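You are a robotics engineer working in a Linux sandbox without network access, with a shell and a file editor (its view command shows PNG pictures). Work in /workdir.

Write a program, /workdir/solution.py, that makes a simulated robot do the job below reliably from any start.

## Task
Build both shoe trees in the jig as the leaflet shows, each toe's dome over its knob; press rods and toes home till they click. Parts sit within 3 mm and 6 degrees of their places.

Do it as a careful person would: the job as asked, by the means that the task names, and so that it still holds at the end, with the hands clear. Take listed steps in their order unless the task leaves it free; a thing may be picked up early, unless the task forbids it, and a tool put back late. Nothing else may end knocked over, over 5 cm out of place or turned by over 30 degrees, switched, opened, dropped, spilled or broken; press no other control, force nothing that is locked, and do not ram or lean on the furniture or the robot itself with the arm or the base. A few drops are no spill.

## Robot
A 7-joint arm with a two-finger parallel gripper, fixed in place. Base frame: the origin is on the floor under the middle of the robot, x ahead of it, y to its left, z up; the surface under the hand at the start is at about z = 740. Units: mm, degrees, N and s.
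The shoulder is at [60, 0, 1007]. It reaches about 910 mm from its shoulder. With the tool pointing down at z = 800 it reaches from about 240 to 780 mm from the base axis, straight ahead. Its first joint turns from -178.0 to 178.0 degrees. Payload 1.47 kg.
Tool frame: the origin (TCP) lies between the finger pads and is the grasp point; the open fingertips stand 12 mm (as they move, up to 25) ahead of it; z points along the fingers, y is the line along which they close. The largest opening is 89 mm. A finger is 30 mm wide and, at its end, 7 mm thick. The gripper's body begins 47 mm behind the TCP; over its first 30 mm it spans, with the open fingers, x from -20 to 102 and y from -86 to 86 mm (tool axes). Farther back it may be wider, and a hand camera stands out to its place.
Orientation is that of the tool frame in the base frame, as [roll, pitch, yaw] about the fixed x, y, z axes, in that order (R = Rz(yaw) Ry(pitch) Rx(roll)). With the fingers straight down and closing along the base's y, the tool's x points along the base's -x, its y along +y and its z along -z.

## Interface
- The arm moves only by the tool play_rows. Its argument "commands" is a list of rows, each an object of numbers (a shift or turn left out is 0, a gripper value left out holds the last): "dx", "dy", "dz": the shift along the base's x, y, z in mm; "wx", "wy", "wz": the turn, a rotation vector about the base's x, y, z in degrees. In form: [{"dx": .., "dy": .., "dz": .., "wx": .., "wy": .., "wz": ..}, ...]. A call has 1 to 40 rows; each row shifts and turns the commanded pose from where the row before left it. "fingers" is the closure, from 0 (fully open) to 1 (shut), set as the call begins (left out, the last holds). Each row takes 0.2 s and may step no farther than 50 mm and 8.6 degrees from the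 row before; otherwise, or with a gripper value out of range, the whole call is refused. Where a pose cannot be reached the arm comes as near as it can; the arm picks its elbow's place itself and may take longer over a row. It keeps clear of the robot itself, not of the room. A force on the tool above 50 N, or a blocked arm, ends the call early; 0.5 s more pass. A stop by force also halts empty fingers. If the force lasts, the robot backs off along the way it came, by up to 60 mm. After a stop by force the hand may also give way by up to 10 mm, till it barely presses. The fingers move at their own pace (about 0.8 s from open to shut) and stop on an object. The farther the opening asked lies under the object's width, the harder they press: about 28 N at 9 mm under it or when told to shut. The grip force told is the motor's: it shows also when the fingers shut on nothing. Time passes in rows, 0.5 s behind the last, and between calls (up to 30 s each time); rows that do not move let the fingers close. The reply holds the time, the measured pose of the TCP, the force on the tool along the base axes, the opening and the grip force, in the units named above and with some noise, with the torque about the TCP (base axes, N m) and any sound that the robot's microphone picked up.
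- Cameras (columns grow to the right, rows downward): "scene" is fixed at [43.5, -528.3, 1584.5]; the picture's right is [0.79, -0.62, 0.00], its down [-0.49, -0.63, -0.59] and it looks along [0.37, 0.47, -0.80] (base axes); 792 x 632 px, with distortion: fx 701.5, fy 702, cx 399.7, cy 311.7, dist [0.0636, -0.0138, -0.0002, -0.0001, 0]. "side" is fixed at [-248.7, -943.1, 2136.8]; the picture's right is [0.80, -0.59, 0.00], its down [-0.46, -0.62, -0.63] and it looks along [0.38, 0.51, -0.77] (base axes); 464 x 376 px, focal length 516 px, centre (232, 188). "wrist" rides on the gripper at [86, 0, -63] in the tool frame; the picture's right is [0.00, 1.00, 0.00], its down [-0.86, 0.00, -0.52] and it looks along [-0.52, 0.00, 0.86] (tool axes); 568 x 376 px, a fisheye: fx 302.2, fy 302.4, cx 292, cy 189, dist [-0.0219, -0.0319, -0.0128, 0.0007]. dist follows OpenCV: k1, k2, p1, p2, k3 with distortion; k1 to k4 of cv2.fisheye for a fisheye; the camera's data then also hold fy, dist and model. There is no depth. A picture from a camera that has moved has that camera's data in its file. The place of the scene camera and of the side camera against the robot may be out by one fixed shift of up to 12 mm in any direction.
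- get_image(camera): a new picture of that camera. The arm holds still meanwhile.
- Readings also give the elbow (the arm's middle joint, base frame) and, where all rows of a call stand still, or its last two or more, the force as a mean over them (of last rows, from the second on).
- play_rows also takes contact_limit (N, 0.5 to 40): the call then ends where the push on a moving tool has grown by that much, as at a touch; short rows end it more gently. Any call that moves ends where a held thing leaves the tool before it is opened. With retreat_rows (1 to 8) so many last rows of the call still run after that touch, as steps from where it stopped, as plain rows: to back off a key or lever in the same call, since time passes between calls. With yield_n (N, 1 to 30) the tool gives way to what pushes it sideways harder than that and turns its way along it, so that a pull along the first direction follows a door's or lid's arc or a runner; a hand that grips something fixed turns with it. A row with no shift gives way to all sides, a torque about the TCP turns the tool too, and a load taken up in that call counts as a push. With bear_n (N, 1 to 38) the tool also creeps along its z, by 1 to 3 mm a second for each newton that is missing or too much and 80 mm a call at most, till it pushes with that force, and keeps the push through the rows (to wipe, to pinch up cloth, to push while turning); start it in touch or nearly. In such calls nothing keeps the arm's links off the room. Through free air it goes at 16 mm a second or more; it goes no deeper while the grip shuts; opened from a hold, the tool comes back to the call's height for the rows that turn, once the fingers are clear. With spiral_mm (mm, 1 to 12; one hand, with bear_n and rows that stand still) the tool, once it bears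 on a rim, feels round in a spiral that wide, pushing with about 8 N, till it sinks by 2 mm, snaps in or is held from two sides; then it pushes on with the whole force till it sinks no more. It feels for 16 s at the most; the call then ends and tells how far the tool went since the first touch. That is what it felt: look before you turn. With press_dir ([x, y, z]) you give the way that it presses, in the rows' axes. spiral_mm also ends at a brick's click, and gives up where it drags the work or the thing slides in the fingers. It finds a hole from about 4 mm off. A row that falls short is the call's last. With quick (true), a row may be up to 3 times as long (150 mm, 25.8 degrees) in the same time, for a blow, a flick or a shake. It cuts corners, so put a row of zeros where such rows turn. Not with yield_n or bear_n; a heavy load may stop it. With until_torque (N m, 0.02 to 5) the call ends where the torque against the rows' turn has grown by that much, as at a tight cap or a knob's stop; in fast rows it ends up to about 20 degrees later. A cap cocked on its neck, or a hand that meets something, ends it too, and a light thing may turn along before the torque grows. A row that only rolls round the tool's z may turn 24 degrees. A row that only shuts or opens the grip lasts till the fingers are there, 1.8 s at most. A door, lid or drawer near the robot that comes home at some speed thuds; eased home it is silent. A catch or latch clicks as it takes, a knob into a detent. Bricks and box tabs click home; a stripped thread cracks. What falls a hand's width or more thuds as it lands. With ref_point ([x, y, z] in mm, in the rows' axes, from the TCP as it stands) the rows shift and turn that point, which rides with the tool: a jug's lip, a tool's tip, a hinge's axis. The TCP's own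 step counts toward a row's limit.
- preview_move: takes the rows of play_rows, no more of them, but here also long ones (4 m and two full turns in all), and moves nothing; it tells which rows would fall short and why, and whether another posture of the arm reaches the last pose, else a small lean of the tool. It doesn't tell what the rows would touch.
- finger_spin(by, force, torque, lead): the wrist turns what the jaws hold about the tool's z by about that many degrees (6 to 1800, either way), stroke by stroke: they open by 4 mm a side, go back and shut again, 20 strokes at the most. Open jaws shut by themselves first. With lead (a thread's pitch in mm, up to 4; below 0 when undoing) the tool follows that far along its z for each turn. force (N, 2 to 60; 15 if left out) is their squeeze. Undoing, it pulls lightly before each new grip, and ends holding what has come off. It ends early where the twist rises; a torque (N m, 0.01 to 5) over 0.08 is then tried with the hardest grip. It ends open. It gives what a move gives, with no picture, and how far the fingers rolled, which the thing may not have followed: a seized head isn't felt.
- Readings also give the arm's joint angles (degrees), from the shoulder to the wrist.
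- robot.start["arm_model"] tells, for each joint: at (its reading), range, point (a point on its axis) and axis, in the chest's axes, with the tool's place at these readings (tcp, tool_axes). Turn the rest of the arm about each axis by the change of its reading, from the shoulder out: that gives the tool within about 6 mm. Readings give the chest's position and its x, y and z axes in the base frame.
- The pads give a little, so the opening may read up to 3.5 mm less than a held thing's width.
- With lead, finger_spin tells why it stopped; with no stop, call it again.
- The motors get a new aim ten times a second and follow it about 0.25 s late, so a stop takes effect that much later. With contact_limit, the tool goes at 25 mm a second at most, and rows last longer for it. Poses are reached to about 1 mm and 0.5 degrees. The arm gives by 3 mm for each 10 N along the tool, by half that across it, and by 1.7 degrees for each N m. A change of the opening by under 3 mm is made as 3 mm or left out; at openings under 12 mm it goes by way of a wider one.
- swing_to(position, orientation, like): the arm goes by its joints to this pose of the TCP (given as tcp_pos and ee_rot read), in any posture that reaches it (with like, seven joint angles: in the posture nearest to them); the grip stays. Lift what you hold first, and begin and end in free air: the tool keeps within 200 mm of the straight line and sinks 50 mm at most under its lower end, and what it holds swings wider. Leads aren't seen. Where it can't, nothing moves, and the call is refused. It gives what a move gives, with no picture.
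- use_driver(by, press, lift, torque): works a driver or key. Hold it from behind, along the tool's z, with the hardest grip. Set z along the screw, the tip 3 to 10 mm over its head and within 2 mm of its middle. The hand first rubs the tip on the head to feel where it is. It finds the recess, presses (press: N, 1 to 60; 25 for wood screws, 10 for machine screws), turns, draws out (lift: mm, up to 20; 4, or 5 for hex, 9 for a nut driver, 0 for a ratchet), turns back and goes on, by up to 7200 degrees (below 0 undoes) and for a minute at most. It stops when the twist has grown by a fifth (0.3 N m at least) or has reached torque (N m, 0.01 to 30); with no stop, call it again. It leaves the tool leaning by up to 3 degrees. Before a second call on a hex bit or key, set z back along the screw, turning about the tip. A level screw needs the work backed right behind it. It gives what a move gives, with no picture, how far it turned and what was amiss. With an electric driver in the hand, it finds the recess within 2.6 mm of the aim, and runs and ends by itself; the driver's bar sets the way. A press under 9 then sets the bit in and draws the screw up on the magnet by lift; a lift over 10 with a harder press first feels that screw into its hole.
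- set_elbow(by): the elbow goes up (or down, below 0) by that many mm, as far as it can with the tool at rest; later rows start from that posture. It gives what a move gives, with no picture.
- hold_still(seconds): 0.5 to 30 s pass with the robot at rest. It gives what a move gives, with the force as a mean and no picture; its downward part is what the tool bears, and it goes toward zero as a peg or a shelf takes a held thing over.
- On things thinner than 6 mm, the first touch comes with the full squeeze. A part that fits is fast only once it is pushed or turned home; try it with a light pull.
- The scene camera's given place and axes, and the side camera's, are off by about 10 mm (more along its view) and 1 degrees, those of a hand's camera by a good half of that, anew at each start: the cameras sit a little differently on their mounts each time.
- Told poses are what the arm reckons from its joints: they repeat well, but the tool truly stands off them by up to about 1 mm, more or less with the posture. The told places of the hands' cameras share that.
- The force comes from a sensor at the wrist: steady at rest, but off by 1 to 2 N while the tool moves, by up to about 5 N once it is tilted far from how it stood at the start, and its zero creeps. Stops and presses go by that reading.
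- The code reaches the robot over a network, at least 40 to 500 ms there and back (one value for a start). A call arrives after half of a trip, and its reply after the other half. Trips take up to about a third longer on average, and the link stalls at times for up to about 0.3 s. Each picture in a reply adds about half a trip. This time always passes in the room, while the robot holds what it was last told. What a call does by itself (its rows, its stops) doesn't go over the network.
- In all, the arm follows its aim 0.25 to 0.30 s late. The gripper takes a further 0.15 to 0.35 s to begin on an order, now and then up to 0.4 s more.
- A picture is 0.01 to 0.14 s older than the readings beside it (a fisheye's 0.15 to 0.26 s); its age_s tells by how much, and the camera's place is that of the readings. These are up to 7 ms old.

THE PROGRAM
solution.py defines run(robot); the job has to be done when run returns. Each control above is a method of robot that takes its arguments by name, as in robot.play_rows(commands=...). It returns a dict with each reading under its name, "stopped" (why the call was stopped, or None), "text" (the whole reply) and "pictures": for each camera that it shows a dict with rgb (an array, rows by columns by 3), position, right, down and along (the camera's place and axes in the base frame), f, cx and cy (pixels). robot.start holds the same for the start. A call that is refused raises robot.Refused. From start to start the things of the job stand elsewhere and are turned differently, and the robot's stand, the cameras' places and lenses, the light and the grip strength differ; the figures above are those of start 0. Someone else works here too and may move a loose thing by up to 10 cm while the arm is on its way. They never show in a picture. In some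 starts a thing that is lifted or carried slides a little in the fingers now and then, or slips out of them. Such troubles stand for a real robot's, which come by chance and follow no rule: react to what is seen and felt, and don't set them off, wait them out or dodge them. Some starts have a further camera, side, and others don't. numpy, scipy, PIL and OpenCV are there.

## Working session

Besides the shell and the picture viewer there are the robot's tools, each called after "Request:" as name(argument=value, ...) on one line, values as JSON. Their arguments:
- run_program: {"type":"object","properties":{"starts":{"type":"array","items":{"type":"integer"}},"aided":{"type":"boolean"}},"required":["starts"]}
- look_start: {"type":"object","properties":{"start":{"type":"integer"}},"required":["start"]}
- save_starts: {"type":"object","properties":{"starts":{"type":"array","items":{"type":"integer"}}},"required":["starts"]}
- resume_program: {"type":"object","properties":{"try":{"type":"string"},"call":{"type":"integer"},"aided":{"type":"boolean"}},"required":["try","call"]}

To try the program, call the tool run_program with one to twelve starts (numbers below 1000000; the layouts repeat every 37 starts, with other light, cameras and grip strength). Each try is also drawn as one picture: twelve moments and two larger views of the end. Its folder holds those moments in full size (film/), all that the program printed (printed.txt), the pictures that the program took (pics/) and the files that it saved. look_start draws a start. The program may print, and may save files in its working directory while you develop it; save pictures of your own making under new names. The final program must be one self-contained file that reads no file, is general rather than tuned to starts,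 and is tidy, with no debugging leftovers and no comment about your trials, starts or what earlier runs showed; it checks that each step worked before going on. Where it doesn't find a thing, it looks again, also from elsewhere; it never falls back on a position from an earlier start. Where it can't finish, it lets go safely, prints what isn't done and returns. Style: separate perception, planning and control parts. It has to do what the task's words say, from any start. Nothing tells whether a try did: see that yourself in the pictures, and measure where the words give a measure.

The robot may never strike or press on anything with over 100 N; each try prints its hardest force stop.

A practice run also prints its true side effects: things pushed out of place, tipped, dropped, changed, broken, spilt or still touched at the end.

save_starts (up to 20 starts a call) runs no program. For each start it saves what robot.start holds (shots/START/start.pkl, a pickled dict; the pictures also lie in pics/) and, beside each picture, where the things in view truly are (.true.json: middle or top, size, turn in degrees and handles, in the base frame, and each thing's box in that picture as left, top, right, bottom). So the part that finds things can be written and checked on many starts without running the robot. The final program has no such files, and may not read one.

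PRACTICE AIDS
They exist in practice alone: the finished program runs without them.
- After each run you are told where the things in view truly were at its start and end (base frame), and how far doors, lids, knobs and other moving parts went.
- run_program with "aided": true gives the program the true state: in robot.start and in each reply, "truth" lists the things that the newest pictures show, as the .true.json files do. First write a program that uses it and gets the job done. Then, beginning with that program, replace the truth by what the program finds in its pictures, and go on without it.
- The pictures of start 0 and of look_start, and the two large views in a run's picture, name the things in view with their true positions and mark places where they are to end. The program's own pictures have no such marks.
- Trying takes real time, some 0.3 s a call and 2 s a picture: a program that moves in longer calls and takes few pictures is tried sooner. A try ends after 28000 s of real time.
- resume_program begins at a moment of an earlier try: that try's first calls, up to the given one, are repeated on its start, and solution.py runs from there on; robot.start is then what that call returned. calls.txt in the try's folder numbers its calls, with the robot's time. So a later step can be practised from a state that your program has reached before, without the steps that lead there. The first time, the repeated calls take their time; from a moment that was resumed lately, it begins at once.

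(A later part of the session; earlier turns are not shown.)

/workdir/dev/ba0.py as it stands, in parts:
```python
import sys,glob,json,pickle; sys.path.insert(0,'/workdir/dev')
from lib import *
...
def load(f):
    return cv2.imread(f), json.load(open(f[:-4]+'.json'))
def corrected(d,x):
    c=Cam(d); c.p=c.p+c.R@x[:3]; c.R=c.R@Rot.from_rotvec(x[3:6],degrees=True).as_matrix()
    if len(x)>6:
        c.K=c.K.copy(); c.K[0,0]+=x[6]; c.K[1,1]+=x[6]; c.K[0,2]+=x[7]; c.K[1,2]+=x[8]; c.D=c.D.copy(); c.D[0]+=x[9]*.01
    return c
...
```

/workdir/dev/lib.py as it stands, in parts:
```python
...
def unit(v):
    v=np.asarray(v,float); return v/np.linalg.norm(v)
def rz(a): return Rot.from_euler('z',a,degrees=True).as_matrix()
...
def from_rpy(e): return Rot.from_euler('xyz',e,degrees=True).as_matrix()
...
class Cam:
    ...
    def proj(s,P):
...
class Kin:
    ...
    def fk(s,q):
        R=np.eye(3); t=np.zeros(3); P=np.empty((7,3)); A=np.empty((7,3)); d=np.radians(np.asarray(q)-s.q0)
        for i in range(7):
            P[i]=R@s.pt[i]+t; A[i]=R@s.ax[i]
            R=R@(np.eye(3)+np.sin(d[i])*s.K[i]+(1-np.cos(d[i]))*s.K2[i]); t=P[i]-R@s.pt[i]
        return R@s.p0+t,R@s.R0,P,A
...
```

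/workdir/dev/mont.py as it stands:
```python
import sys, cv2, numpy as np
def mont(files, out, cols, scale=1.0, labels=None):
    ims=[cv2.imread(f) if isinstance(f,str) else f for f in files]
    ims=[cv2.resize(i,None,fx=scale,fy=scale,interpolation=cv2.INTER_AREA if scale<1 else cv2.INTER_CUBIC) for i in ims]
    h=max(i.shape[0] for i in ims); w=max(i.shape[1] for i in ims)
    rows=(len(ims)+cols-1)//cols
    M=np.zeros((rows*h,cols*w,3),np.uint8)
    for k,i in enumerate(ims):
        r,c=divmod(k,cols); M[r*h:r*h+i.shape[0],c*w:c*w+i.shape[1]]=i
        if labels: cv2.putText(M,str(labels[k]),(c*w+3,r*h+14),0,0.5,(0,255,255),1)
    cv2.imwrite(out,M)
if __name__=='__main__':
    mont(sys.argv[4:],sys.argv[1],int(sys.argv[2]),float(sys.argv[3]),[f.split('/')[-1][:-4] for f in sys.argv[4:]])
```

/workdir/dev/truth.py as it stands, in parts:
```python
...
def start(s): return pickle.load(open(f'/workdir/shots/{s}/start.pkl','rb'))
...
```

View /workdir/out/m1.png

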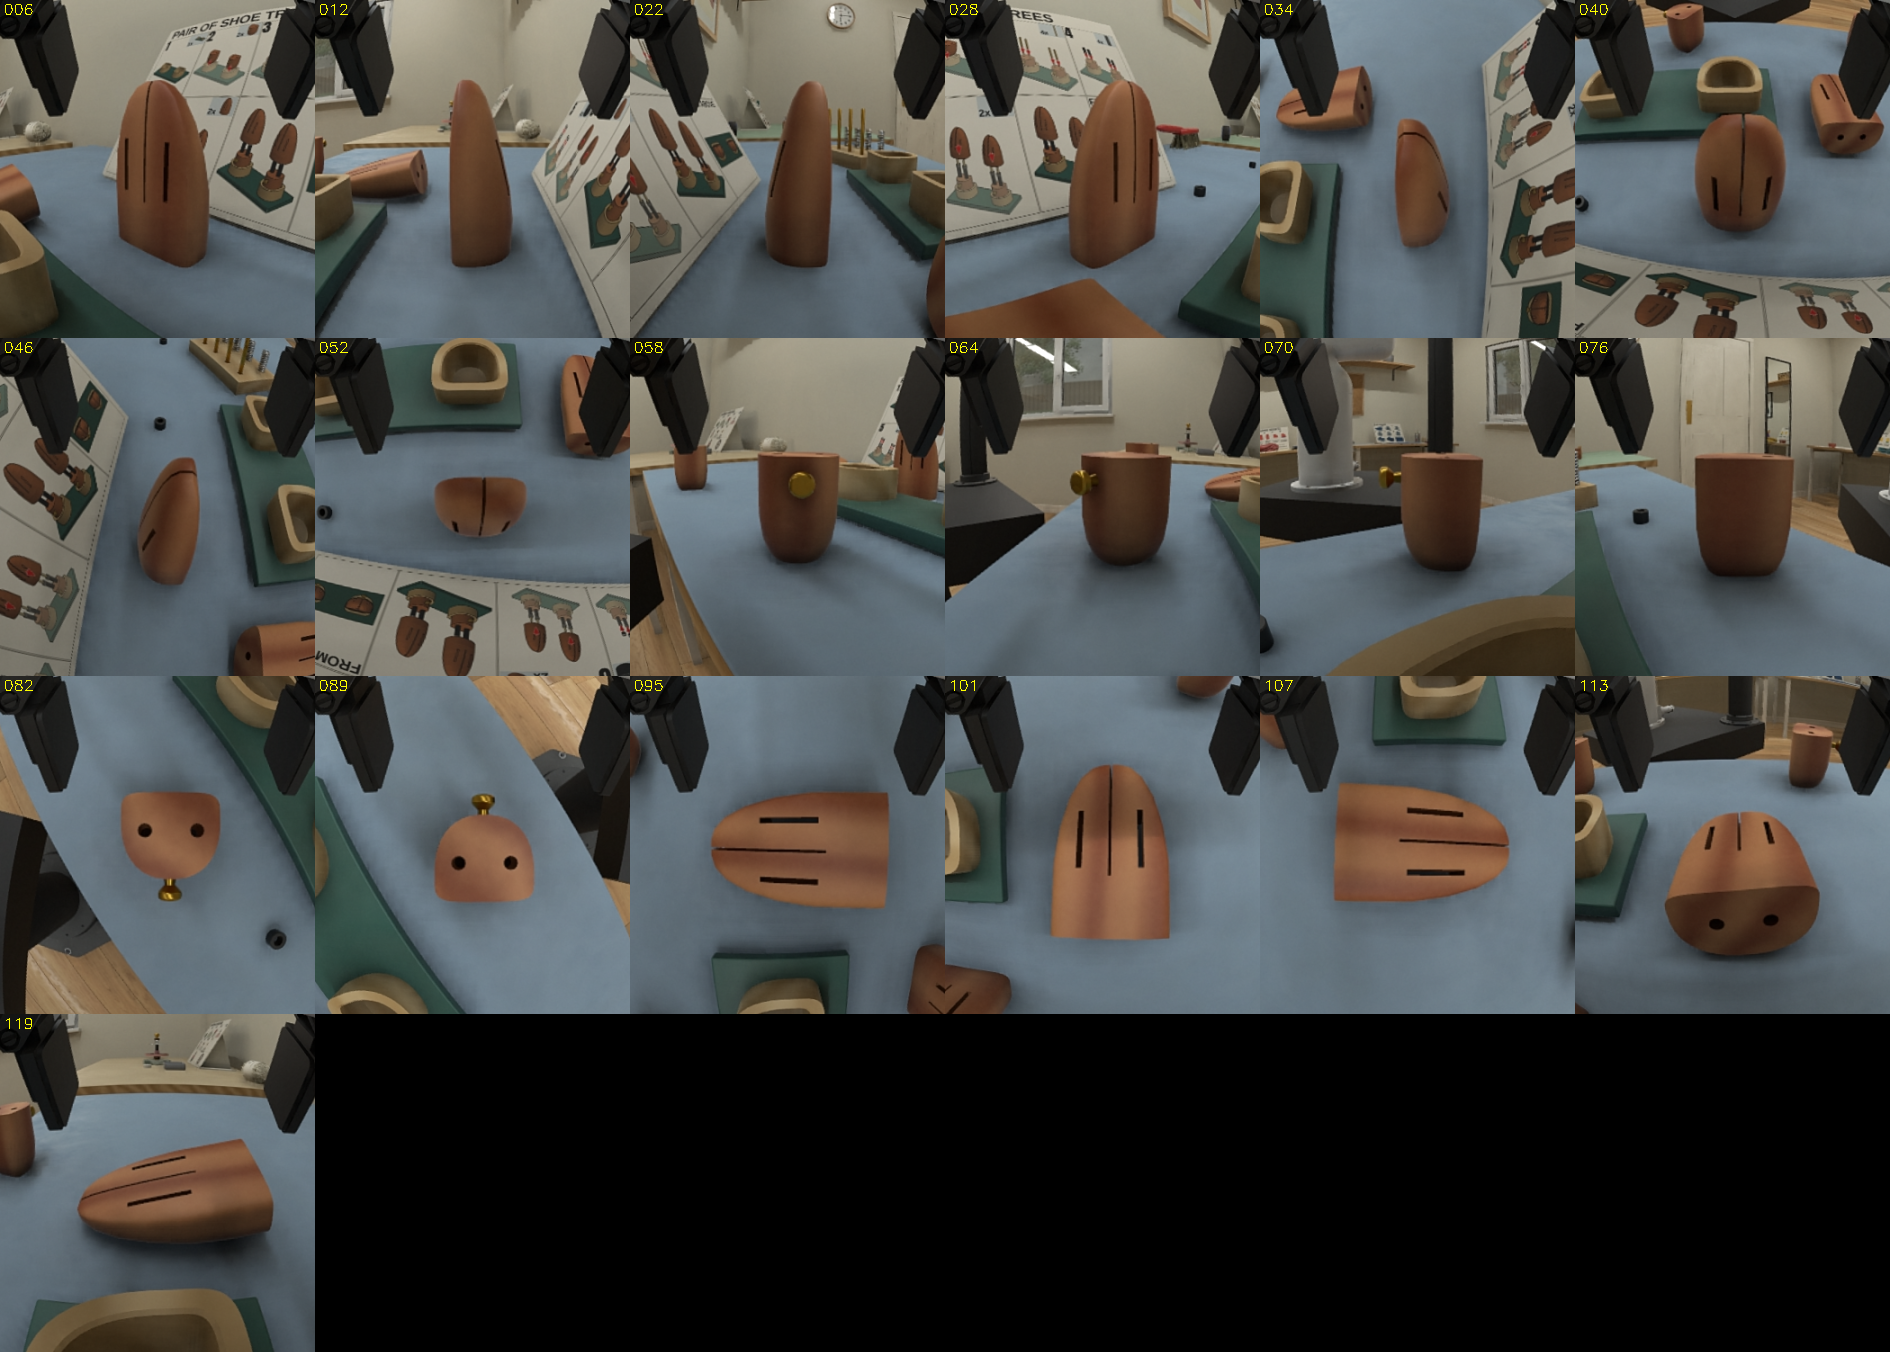

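```bash
cd /workdir; cat > dev/shape.py <<'E'
import sys; sys.path.insert(0,'/workdir/dev')
from ba0 import *
from scipy.ndimage import map_coordinates, gaussian_filter1d
from scipy.interpolate import PchipInterpolator
def section(p1,p2,c,n=48):
    t=np.arange(n)*2*np.pi/n; co,si=np.cos(t),np.sin(t); p=np.where(si>=0,p1,p2)
    x=np.sign(co)*np.abs(co)**p; y=c+np.where(si>=0,1-c,-c)*np.abs(si)**p
    return x,y
def loft(sec,z,a,lo,hi):
    x,y=sec
    return np.stack([np.outer(a,x),lo[:,None]+np.outer(hi-lo,y),np.repeat(z[:,None],len(x),1)],-1)
TZ=np.array([0,15,30,45,60,75,90,100,110,117,122,125,126.]); HZ=np.array([-70,-66,-60,-50,-40,-25,-12,0.])
def toe(s):
    n=len(TZ); return loft(section(*s[:3]),TZ*s[3]/126,s[4:4+n],s[4+n:4+2*n],s[4+2*n:4+3*n]).reshape(-1,3)
def heel(s):
    n=len(HZ); return loft(section(*s[:3]),HZ*s[3]/70,s[4:4+n],s[4+n:4+2*n],s[4+2*n:4+3*n]).reshape(-1,3)
f=np.sqrt(1-(TZ/127)**3)
TS=np.r_[.85,.45,.3,126,39*f,-22+8*(1-f)**2,-22+47*(1-.55*TZ/126)*f**.4+4*(1-f)]
f=np.array([.65,.74,.83,.92,.97,1,1,1])
HS=np.r_[.9,.4,.35,70,27*f,-20*f,26*f]
def hull_samples(V,cam,step=4.):
    c=V.mean(0); a=unit(c-cam.p); u=unit(np.cross(a,[.3,.5,.1])); v=np.cross(a,u)
    Q=V-cam.p; xy=np.c_[Q@u,Q@v]/(Q@a)[:,None]
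    h=cv2.convexHull((xy*1000).astype(np.float32),returnPoints=False).ravel(); h2=np.roll(h,-1)
    uv=cam.proj(V); L=np.linalg.norm(uv[h2]-uv[h],axis=1); cum=np.r_[0,np.cumsum(L)]
    s=np.arange(step/2,cum[-1],step); k=np.searchsorted(cum,s)-1; t=(s-cum[k])/L[k]
    i,j=h[k],h2[k]; P=V[i]+(V[j]-V[i])*t[:,None]; p=cam.proj(P); d=cam.proj(P+(V[j]-V[i])*.01)-p
    n=np.c_[d[:,1],-d[:,0]]; n/=np.linalg.norm(n,axis=1)[:,None]; n*=np.sign(np.sum(n*(p-cam.proj(c)),1))[:,None]
    return i,j,t,p,n
def profiles(img,p,n,s):
    g=(p[:,None]+n[:,None]*s[None,:,None]).astype(np.float32); t=np.c_[n[:,1],-n[:,0]].astype(np.float32)
    return sum(cv2.remap(img,g[...,0]+k*t[:,None,0],g[...,1]+k*t[:,None,1],cv2.INTER_LINEAR,borderMode=cv2.BORDER_REPLICATE) for k in (-1,0,1))/3
def search(img,feat,p,n,half,minf=.1):
    # feat falls from inside to outside
    s=np.arange(-half-3,half+3.01,.5); pr=profiles(img,p,n,s); f=feat(pr)
    g=np.linalg.norm(gaussian_filter1d(pr,1.6,axis=1,order=1),axis=2)
    df=np.zeros_like(f); df[:,5:-5]=f[:,:-10]-f[:,10:]
    sc=g*np.clip(df/minf-.5,0,1.5); sc[:,:6]=0; sc[:,-6:]=0
    k=sc.argmax(1).clip(2,len(s)-3); r=np.arange(len(p))
    for _ in range(3):
        k=np.clip(k+(g[r,k+1]>g[r,k]).astype(int)-(g[r,k-1]>g[r,k]).astype(int),2,len(s)-3)
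    a,b,c=g[r,k-1],g[r,k],g[r,k+1]; off=s[k]+.5*np.clip(.5*(a-c)/(a-2*b+c-1e-9),-1,1)
    H,W=img.shape[:2]
    ok=(sc.max(1)>1)&(np.abs(off)<=half)&(p[:,0]>5)&(p[:,0]<W-5)&(p[:,1]>5)&(p[:,1]<H-5)&(pr.max(2).min(1)>8)
    return off,ok
def wood(c): return (c[...,2]-c[...,1])/(c[...,2]+c[...,1]+10)*2
def dark(c): return -np.log(c.sum(-1)+20)*.3
def pose(x): return Rot.from_rotvec(x[3:],degrees=True).as_matrix(),x[:3]
E
cat > dev/fit1.py <<'E'
import sys; sys.path.insert(0,'/workdir/dev')
from shape import *
V9={n:load(f'runs/006_start9/pics/{n}_wrist.png') for n in '006 012 022 028 034 040 046 052 058 064 070 076 082 089 095 101 107 113 119'.split()}
names=list(V9)
def P(yaw,tilt,c,loc):
    R=rz(yaw)@Rot.from_euler('x',tilt,degrees=True).as_matrix()@rz(180); return R,np.array(c)-R@loc
obj=[('toe',P(134,0,[433,479,803],[0,1.5,63]),names[:8]),('heel',P(13,0,[289,217,775],[0,10,-35]),names[8:14]),('toe',P(-47,103,[248,481,755],[0,1.5,63]),names[14:])]
holes={1:['082','089'],2:['113']}
nT,nH=len(TS),len(HS)
sl={}; k=0
for nm,n in (('m',6),('v',6*len(names)),('o',18),('t',nT),('h',nH),('d',1)): sl[nm]=slice(k,k+n); k+=n
x=np.zeros(k); x[sl['t']]=TS; x[sl['h']]=HS; x[sl['d']]=14; x0=x.copy()
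def state(x):
    C={n:corrected(V9[n][1],x[sl['m']]+x[sl['v']][6*i:6*i+6]) for i,n in enumerate(names)}
    S={'toe':toe(x[sl['t']]),'heel':heel(x[sl['h']])}; W=[]; H=[]
    ang=np.arange(16)*np.pi/8; d=x[sl['d']][0]
    for i,(kind,(R,t),_) in enumerate(obj):
        dR,dt=pose(x[sl['o']][6*i:6*i+6]); W.append(S[kind]@(dR@R).T+t+dt); H.append(np.array([[-d,0,0],[d,0,0]])@(dR@R).T+t+dt)
    return C,W,H
def blob(im,uv,r=22):
    g=im[...,2].astype(np.float32); cl=cv2.morphologyEx(g,cv2.MORPH_CLOSE,cv2.getStructuringElement(2,(25,25)))
    m=(g<.55*cl); n,l,st,ce=cv2.connectedComponentsWithStats(m.astype(np.uint8)); 
    k=1+np.argmin(np.linalg.norm(ce[1:]-uv,axis=1)+1e3*(st[1:,4]<40)); return ce[k],st[k,4]
for it,half in enumerate((30,20,10,6,4,3,2,2,2)):
    C,W,H=state(x); M=[]; B=[]
    for o,(kind,_,vs) in enumerate(obj):
        for n in vs:
            i,j,t,p,nn=hull_samples(W[o],C[n]); off,ok=search(V9[n][0].astype(np.float32),wood,p,nn,half)
            M.append((o,n,i[ok],j[ok],t[ok],(p+nn*off[:,None])[ok],nn[ok]))
        if it>1:
          for n in holes.get(o,[]): B.append((o,n,np.array([blob(V9[n][0],u)[0] for u in C[n].proj(H[o])])))
    def res(x):
        C,W,H=state(x); r=[]
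        for o,n,i,j,t,q,nn in M:
            e=np.sum((C[n].proj(W[o][i]+(W[o][j]-W[o][i])*t[:,None])-q)*nn,1); c=max(.4,half/6); r.append(e/np.sqrt(1+np.abs(e)/c)/.5)
        for o,n,q in B: r.append((C[n].proj(H[o])-q).ravel()/.15)
        r.append(x[sl['m']]/[8,8,8,1,1,1]); r.append(x[sl['v']]/np.tile([.3,.3,.3,.06,.06,.06],len(names))*(5 if it<3 else 1))
        r.append(x[sl['o']]/[3,3,.05,.02,.02,.5,3,3,.05,.02,.02,.5,3,3,3,1,1,1])
        for nm,n in (('t',len(TZ)),('h',len(HZ))):
            d=x[sl[nm]]-x0[sl[nm]]; w=20 if it<2 else 1
            r.append(d/np.r_[.2,.2,.2,.2,np.full(3*n,6.)]*w); r.append(np.diff(d[4:].reshape(3,n),2).ravel()/1.)
        r.append((x[sl['d']]-14))
        return np.concatenate(r)
    s=least_squares(res,x,max_nfev=4,x_scale='jac'); x=s.x
    print(half,sum(len(m[2]) for m in M),np.sqrt(np.mean(s.fun**2)).round(2),x[sl['m']].round(2),x[sl['d']])
np.set_printoptions(suppress=True,linewidth=200,precision=2)
print(x[sl['o']].reshape(3,6)); print(x[sl['v']].reshape(-1,6).std(0))
print(x[sl['t']][:4],'\n',x[sl['t']][4:].reshape(3,-1)); print(x[sl['h']][:4],'\n',x[sl['h']][4:].reshape(3,-1))
C,W,H=state(x); print([w[:,2].min() for w in W])
pickle.dump((x,sl,C,W,H,obj),open('out/fit1.pkl','wb'))
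from mont import mont
ims=[]
for o,(kind,_,vs) in enumerate(obj):
    for n in vs:
        im=cv2.resize(V9[n][0],None,fx=2,fy=2); p=hull_samples(W[o],C[n])[3]
        for u in p: cv2.circle(im,tuple(((u*2+.5)*16).astype(int)),12,(0,255,0),-1,cv2.LINE_AA,4)
        c=(p.mean(0)*2).astype(int); ims.append(im[max(0,c[1]-230):c[1]+230,c[0]-230:c[0]+230])
mont([ims[i] for i in (0,1,5,7,8,10,12,14,17,18)],'out/m1.png',5,.8)
E
time python3 dev/fit1.py
```

```text
30 2092 4.95 [ 7.48  0.34 -5.35 -0.54 -0.34  0.1 ] [14.]
20 2076 3.62 [ 7.97  0.79 -2.75 -0.42 -0.53 -0.15] [14.]
10 2102 1.28 [ 8.26  0.71 -6.85 -0.5  -0.56 -0.09] [14.27526838]
6 2102 0.87 [ 8.03  0.56 -5.92 -0.57 -0.51 -0.19] [14.1444358]
4 2086 0.67 [ 8.1   0.78 -5.78 -0.5  -0.53 -0.16] [14.13530094]
3 2075 0.57 [ 8.05  0.9  -5.65 -0.46 -0.52 -0.17] [14.13108633]
2 2059 0.5 [ 8.05  0.91 -5.38 -0.43 -0.52 -0.17] [14.10839035]
2 2043 0.47 [ 8.05  0.89 -5.17 -0.41 -0.52 -0.17] [14.09271271]
2 2042 0.46 [ 8.04  0.88 -4.93 -0.4  -0.52 -0.17] [14.07183798]
[[ 0.62 -0.11  0.03 -0.   -0.    0.36]
 [ 0.98 -0.67 -0.02  0.   -0.    0.36]
 [ 2.38 -0.23  2.27  5.34  3.92  0.34]]
[0.12 0.31 0.2  0.04 0.02 0.01]
[  0.83   0.4    0.28 126.39] 
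 [[ 38.98  38.84  38.86  39.07  38.05  36.06  32.55  29.5   24.78  20.17  15.22  10.18   7.66]
 [-20.68 -20.82 -20.9  -20.89 -20.74 -20.44 -19.86 -19.34 -18.53 -17.48 -16.27 -14.43 -13.65]
 [ 25.91  25.95  25.58  23.32  20.01  16.23  12.3    9.3    5.95   2.87  -0.15  -3.17  -4.95]]
[ 0.85  0.4   0.3  69.87] 
 [[ 17.48  20.61  23.39  25.79  27.01  27.26  27.12  27.18]
 [-12.93 -17.29 -19.8  -20.76 -20.93 -20.82 -20.83 -21.21]
 [ 15.35  18.78  22.    24.59  25.98  26.29  26.16  26.2 ]]
[np.float64(740.0295807548044), np.float64(740.1085640863882), np.float64(738.7212264075198)]
real	0m15.652s
user	0m21.160s
sys	0m0.249s
```

View /workdir/out/m1.png

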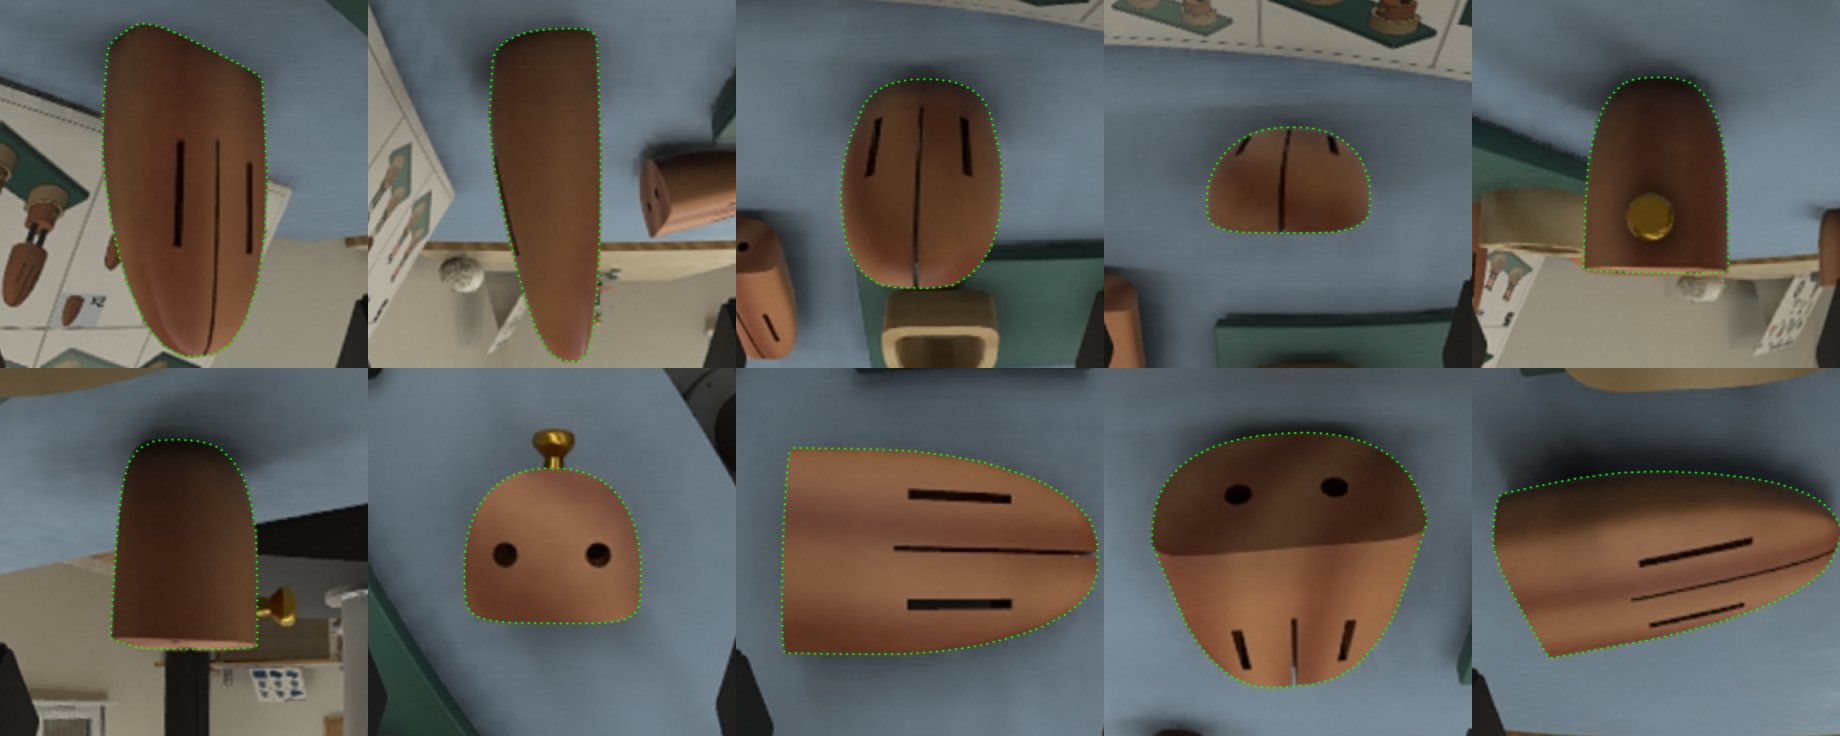

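```bash
cd /workdir; sed -i 's/(30,20,10,6,4,3,2,2,2)/(30,20,10,6,4,3,2,2,2,2,2,2)/; s/max_nfev=4/max_nfev=12/; s/3,3,3,1,1,1\])/3,3,3,9,9,3])/' dev/fit1.py; time python3 dev/fit1.py | tail -16; cat >> dev/shape.py <<'E'
def ortho(im,cam,o,u,v,ur,vr,k=6,grid=10):
    a=np.arange(ur[0],ur[1],1/k); b=np.arange(vr[0],vr[1],1/k)
    Pp=np.asarray(o)+a[None,:,None]*np.asarray(u)+b[:,None,None]*np.asarray(v); uv=cam.proj(Pp).astype(np.float32)
    out=cv2.remap(im,uv[...,0],uv[...,1],cv2.INTER_CUBIC); out=np.clip(out*1.4,0,255).astype(np.uint8)
    if grid:
        for x in range(int(np.ceil(ur[0]/grid))*grid,int(ur[1]),grid):
            for y in range(int(np.ceil(vr[0]/grid))*grid,int(vr[1]),grid):
                cv2.drawMarker(out,(int(round((x-ur[0])*k)),int(round((y-vr[0])*k))),(0,255,0) if x and y else (0,255,255),cv2.MARKER_CROSS,5,1)
    return out
E
python3 - <<'E'
import sys; sys.path.insert(0,'dev')
from shape import *; from mont import mont
x,sl,C,W,H,obj=pickle.load(open('out/fit1.pkl','rb'))
T=[]
for i,(kind,(R,t),_) in enumerate(obj):
    dR,dt=pose(x[sl['o']][6*i:6*i+6]); T.append((dR@R,t+dt))
print(T[2][0].round(3),T[2][1])
I=lambda n:cv2.imread(f'runs/006_start9/pics/{n}_wrist.png')
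ims=[]
for o,n in ((2,'101'),(0,'006')):
    R,t=T[o]; ims.append(ortho(I(n),C[n],t-20.8*R[:,1],R[:,0],R[:,2],(-45,45),(-5,130),5))
R,t=T[1]
ims.append(ortho(I('070'),C['070'],t,R[:,1],-R[:,2],(-30,60),(-10,80),5))
ims.append(ortho(I('082'),C['082'],t,R[:,0],R[:,1],(-35,35),(-30,50),6))
mont(ims,'out/m1.png',4)
E
```

```text
2 2044 0.42 [ 8.06  0.73 -4.16 -0.38 -0.53 -0.17] [14.01006007]
2 2051 0.41 [ 8.03  0.65 -3.94 -0.39 -0.53 -0.17] [13.99104447]
2 2065 0.4 [ 8.02  0.55 -3.67 -0.4  -0.53 -0.17] [13.96953383]
[[ 0.67 -0.06  0.03 -0.   -0.    0.37]
 [ 0.85 -0.72  0.02 -0.   -0.    0.36]
 [ 2.16 -0.36  1.92  5.46  4.03  0.37]]
[0.13 0.2  0.12 0.03 0.02 0.01]
[  0.83   0.41   0.28 126.1 ] 
 [[ 38.78  38.65  38.68  38.89  37.85  35.86  32.33  29.24  24.52  19.82  14.73   9.5    6.8 ]
 [-20.57 -20.64 -20.85 -20.78 -20.62 -20.33 -19.76 -19.22 -18.37 -17.33 -16.07 -14.1  -13.03]
 [ 25.79  25.83  25.44  23.19  19.89  16.12  12.2    9.18   5.83   2.73  -0.34  -3.47  -5.47]]
[ 0.85  0.4   0.3  70.01] 
 [[ 17.79  21.02  23.65  25.78  26.9   26.87  26.74  26.97]
 [-15.67 -18.34 -19.75 -20.69 -20.92 -21.21 -21.07 -21.04]
 [ 15.85  18.65  21.8   24.42  25.86  26.04  25.91  26.01]]
[np.float64(740.0252692954838), np.float64(740.0064484278475), np.float64(738.4889519702724)]
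[[-0.683  0.095 -0.725]
 [ 0.721  0.247 -0.647]
 [ 0.117 -0.964 -0.237]] [294.80743669 522.27199062 772.55672883]
real	0m54.071s
user	1m19.050s
sys	0m0.222s
```

View /workdir/out/m1.png

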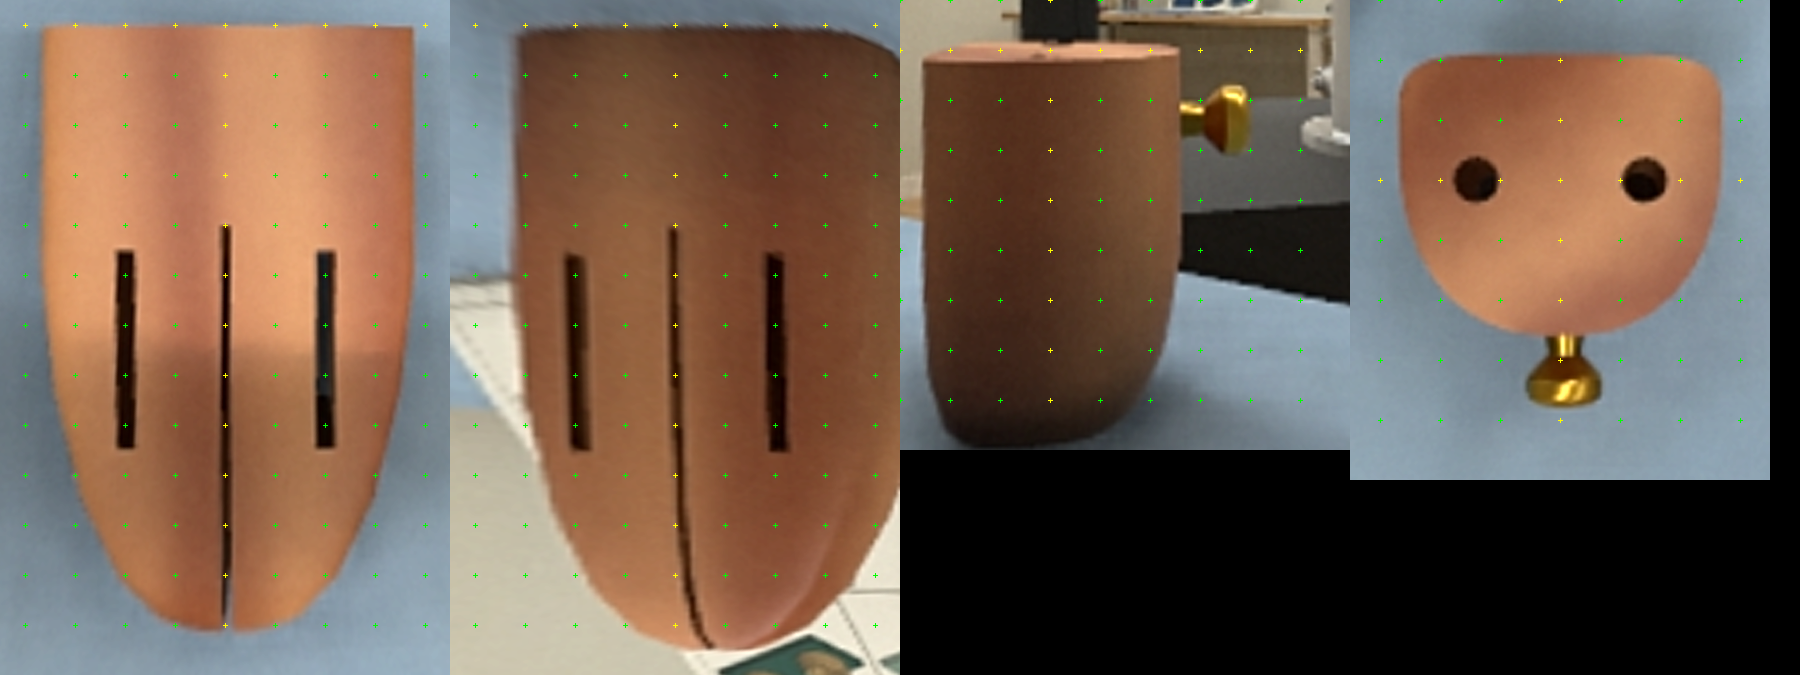

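```bash
cd /workdir; python3 - <<'E'
import sys; sys.path.insert(0,'dev')
from shape import *; from mont import mont
m=np.array([9.28,0.33,12.81,-0.51,0.49,0.18])
def V(n):
    im,d=load(f'runs/005_start0/pics/{n}_wrist.png'); return im,corrected(d,m)
s=1/1.1
def pt(*obs): 
    C=[V(n)[1] for n,_,_ in obs]; return tri(C,[((u%625)*s,(v%414)*s) for _,u,v in obs]).round(1)
print('plate',pt(('096',121,122),('102',724,118),('114',186,656)),pt(('096',495,121),('102',1140,114),('108',1697,280)) )
print('plate',pt(('096',126,275),('114',291,703)),pt(('096',490,278),('114',472,467)))
print('rack',pt(('120',804,548),('125',1406,524),('131',291,841)),pt(('120',1057,544),('125',1697,516),('137',925,844)),pt(('120',805,679),('131',166,932)),pt(('120',1059,681),('137',1064,923)))
ims=[]
for n in ('096','102'):
    im,c=V(n); ims.append(ortho(im,c,[450,-55,784],[0,1,0],[1,0,0],(-150,150),(-60,60),5))
im,c=V('120'); ims.append(ortho(im,c,[424,-302,768],[0,1,0],[1,0,0],(-110,110),(-60,60),5))
mont(ims,'out/m1.png',1,.8)
E
```

```text
plate [ 395.3 -180.1  754.7] [395.6  78.8 757. ]
plate [ 503.1 -175.8  762.5] [502.6  77.5 762.5]
rack [ 379.5 -386.5  767.4] [ 377.6 -217.2  767.6] [ 467.5 -385.1  773.4] [ 468.5 -214.2  767.9]
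```

View /workdir/out/m1.png

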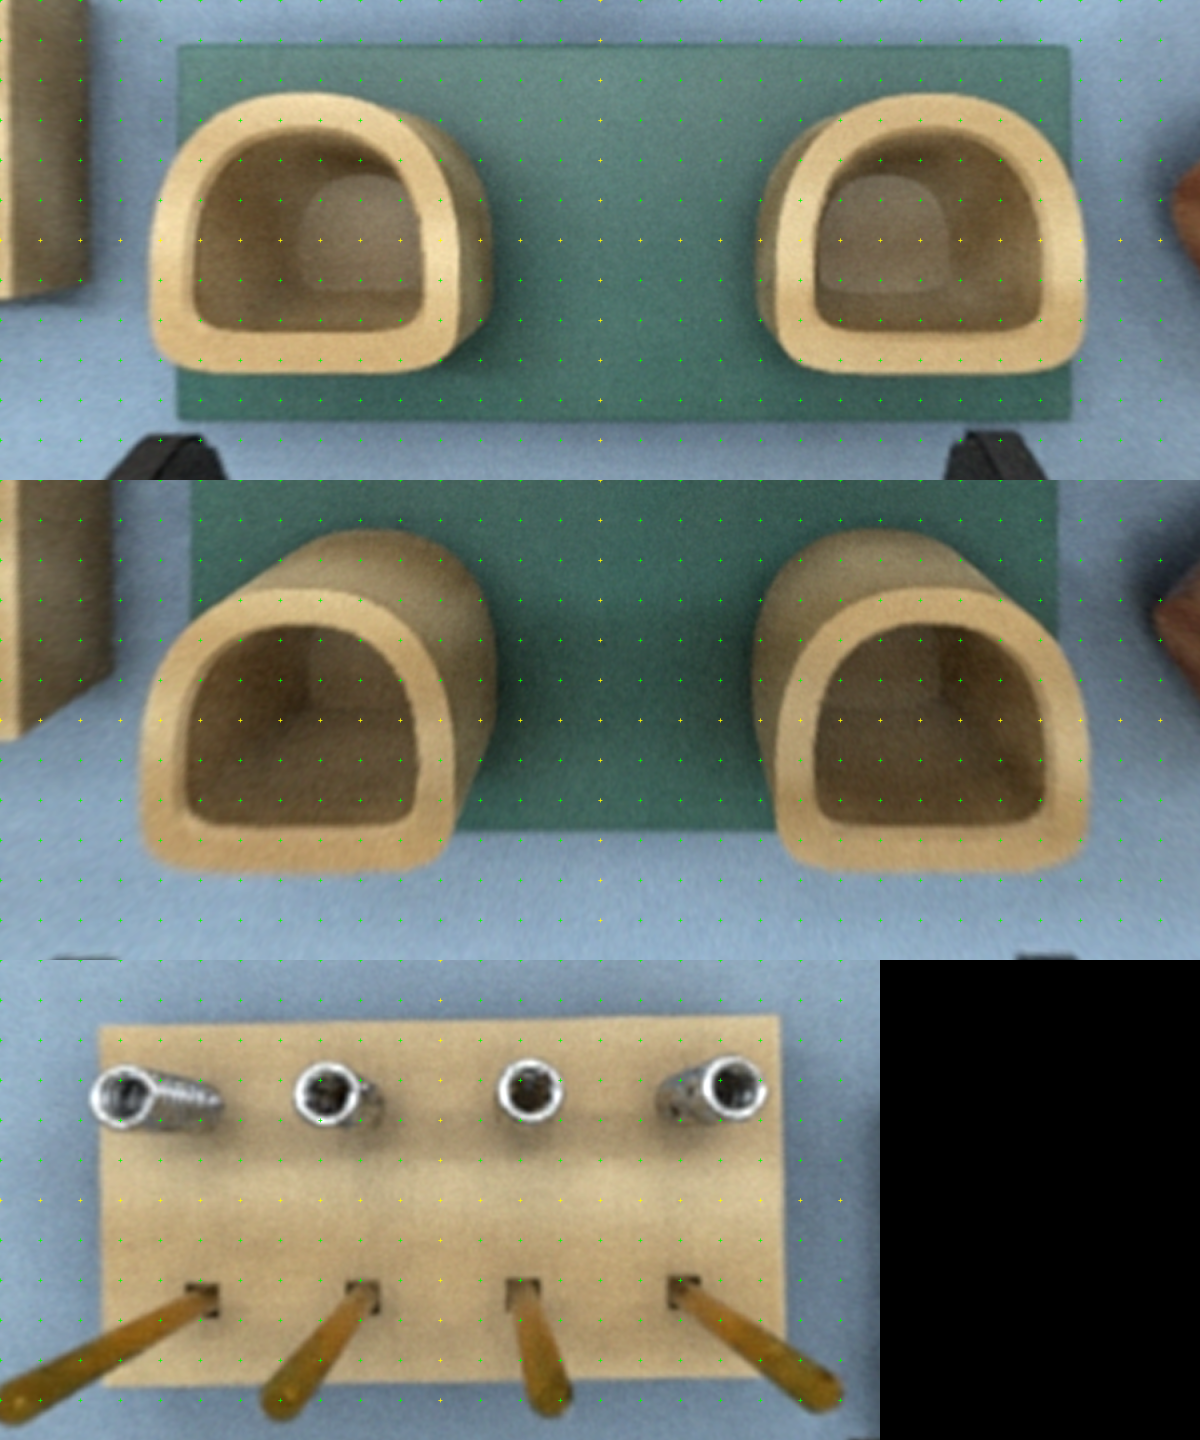

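```bash
cd /workdir; python3 - <<'E'
import sys,re; sys.path.insert(0,'dev')
from shape import *; from mont import mont; from truth import *
# nominal mount
L=[l for l in open('runs/006_start9/printed.txt') if re.match(r'(toe|heel)',l)]
F=sorted(glob.glob('runs/006_start9/pics/*wrist.json'))[1:]
A=[]
for l,f in zip(L,F):
    v=[eval(m) for m in re.findall(r'\[[^\]]*\]',l)]; c=Cam(json.load(open(f))); R=from_rpy(v[1])
    A.append(np.r_[R.T@(c.p-v[0]),(R.T@c.R).ravel()])
np.set_printoptions(suppress=True,precision=4,linewidth=200); print(np.mean(A,0),np.std(A,0))
ims=[]
for s in (1,4,3):
    d=start(s); p=d['pictures']['scene']; c=Cam(p); R=from_rpy(d['ee_rot'])
    ims.append(ortho(p['rgb'][...,::-1].copy(),c,d['tcp_pos'],R[:,0],R[:,2],(-160,160),(-360,60),2,20))
m=np.array([9.28,0.33,12.81,-0.51,0.49,0.18])
mont(ims,'out/m1.png',3,.9)
ims=[]
for n in ('005','008','012','015','019','022'):
    im,d=load(f'runs/005_start0/pics/{n}_wrist.png'); c=corrected(d,m); R=from_rpy([-180.0, 0.1, -179.9]); t=np.array([492.9, 333.6, 1004.8])
    ims.append(ortho((im*1.6).clip(0,255).astype(np.uint8),c,t+15*R[:,0],R[:,1],R[:,2],(-75,75),(-45,35),4,10))
mont(ims,'out/m2.png',3,1)
E
grep fing runs/005_start0/printed.txt | awk '{print $NF}'
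```

```text
[ 86.2166   0.0031 -63.6761   0.0004  -0.856   -0.5169   1.       0.0001   0.0005  -0.0004  -0.5169   0.856 ] [0.4425 0.4347 0.2593 0.0006 0.0004 0.0007 0.     0.0007 0.0007 0.0009 0.0007 0.0004]
88.8
66.8
44.8
22.0
8.0
0.0
```

View /workdir/out/m1.png

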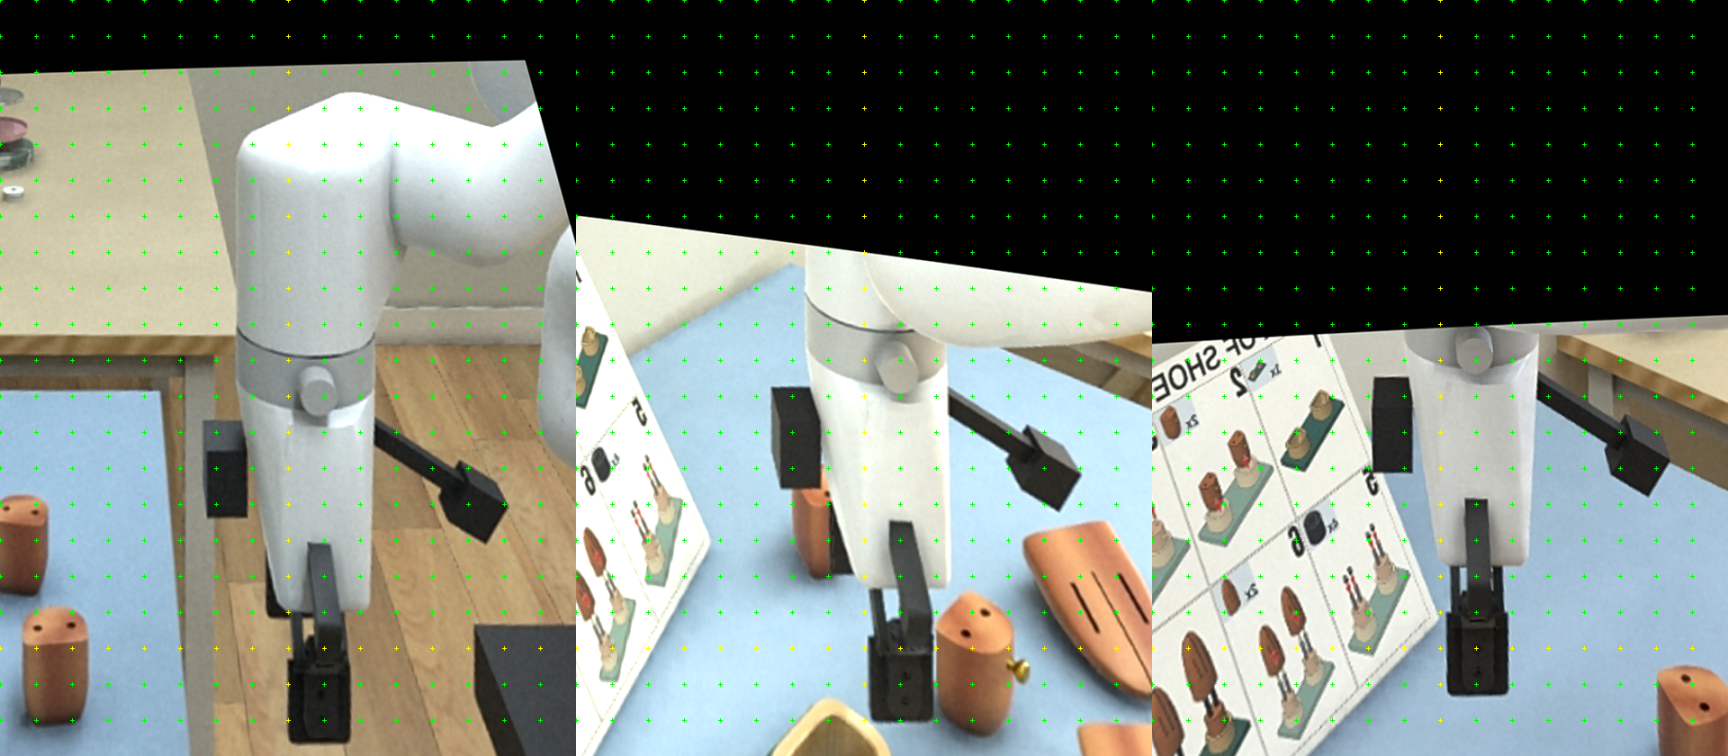

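View /workdir/out/m2.png

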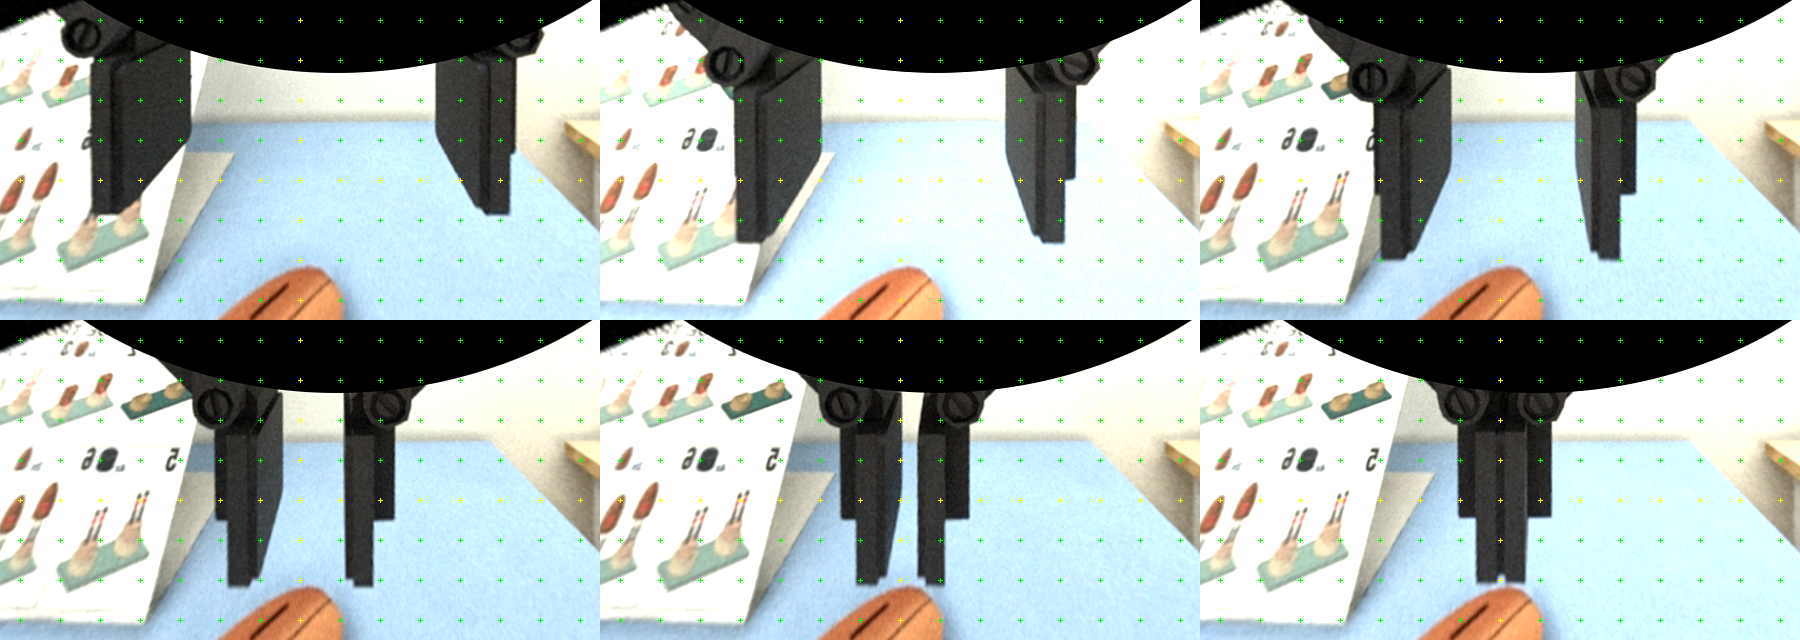

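```bash
cd /workdir; python3 - <<'E'
import sys,re; sys.path.insert(0,'dev')
from shape import *; from truth import *
np.set_printoptions(suppress=True,precision=2,linewidth=200)
for run,s in (('006_start9',9),('005_start0',0)):
  L=[l for l in open(f'runs/{run}/printed.txt') if re.match(r'(toe|heel|fing|jig|rack|fer)',l)]
  F=sorted(glob.glob(f'runs/{run}/pics/*wrist.json'))[1:]; k=Kin(start(s))
  for l,f in list(zip(L,F))[:19:2]:
    v=[eval(m) for m in re.findall(r'\[[^\]]*\]',l)]; c=Cam(json.load(open(f))); R=from_rpy(v[1])
    d=c.p-v[0]-R@[86.2,0,-63.7]; p,RR,_,_=k.fk(v[2])
    print(v[0],R.T@(c.p-v[0]),d,'fk',p-v[0])
E
```

```text
[431.6, 387.7, 862.1] [ 85.88  -0.33 -63.41] [0.34 0.43 0.03] fk [ 0.78 -0.51  0.1 ]
[369.9, 543.7, 861.6] [ 85.59   0.59 -63.36] [ 0.89 -0.07  0.22] fk [ 0.65 -0.41  0.14]
[444.5, 468.3, 929.3] [ 86.49  -0.48 -63.8 ] [0.55 0.13 0.11] fk [ 0.26 -0.77 -0.9 ]
[423.0, 490.1, 929.7] [ 86.24   0.59 -63.81] [0.4  0.43 0.11] fk [-0.67  0.34 -0.03]
[302.3, 159.6, 833.4] [ 85.66  -0.14 -63.81] [0.06 0.33 0.46] fk [-0.43  0.04  0.09]
[346.0, 230.2, 834.0] [ 86.2    0.17 -63.94] [ 0.2  -0.13  0.17] fk [ 0.71 -0.61 -0.06]
[279.8, 255.6, 853.1] [ 86.21  -0.62 -63.63] [ 0.61  0.1  -0.06] fk [ 0.24  0.17 -0.01]
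[221.4, 508.9, 853.5] [ 86.73  -0.59 -63.52] [0.81 0.   0.1 ] fk [ 0.   -0.25 -0.35]
[273.1, 453.3, 852.9] [ 86.07   0.62 -63.88] [0.59 0.28 0.1 ] fk [-0.16 -0.05 -0.31]
[282.3, 444.1, 847.3] [ 86.24  -0.58 -63.6 ] [ 0.41  0.4  -0.11] fk [ 0.08 -0.06  0.2 ]
[492.9, 333.5, 1004.8] [ 85.39   0.55 -63.85] [0.81 0.55 0.15] fk [ 0.11 -0.02 -0.33]
[492.9, 333.6, 1004.8] [ 85.39   0.45 -63.85] [0.81 0.45 0.15] fk [ 0.11 -0.12 -0.33]
[492.9, 333.6, 1004.8] [ 85.29   0.45 -63.85] [0.91 0.45 0.15] fk [ 0.11 -0.12 -0.33]
[443.4, 326.5, 864.0] [ 85.91   0.25 -64.28] [0.52 0.25 0.39] fk [-0.02 -0.29 -0.34]
[404.5, 313.0, 871.5] [ 85.64  -0.39 -64.02] [0.54 0.34 0.4 ] fk [-0.28 -0.09  0.07]
[378.4, 325.0, 929.6] [ 85.18  -0.4  -63.39] [1.11 0.19 0.19] fk [-0.    0.08 -0.05]
[456.2, 200.5, 854.4] [ 85.93  -0.44 -64.26] [ 0.65 -0.09  0.39] fk [ 0.01 -0.24  0.12]
[457.7, 139.1, 846.9] [ 86.16  -0.89 -63.92] [0.77 0.45 0.22] fk [0.43 0.08 0.11]
[424.5, 154.3, 857.0] [ 85.38  -0.51 -63.77] [0.64 0.7  0.2 ] fk [-0.13  0.52 -0.07]
[425.9, -49.4, 876.6] [ 85.54   0.58 -64.03] [0.63 0.58 0.37] fk [-0.25  0.15 -0.26]
```

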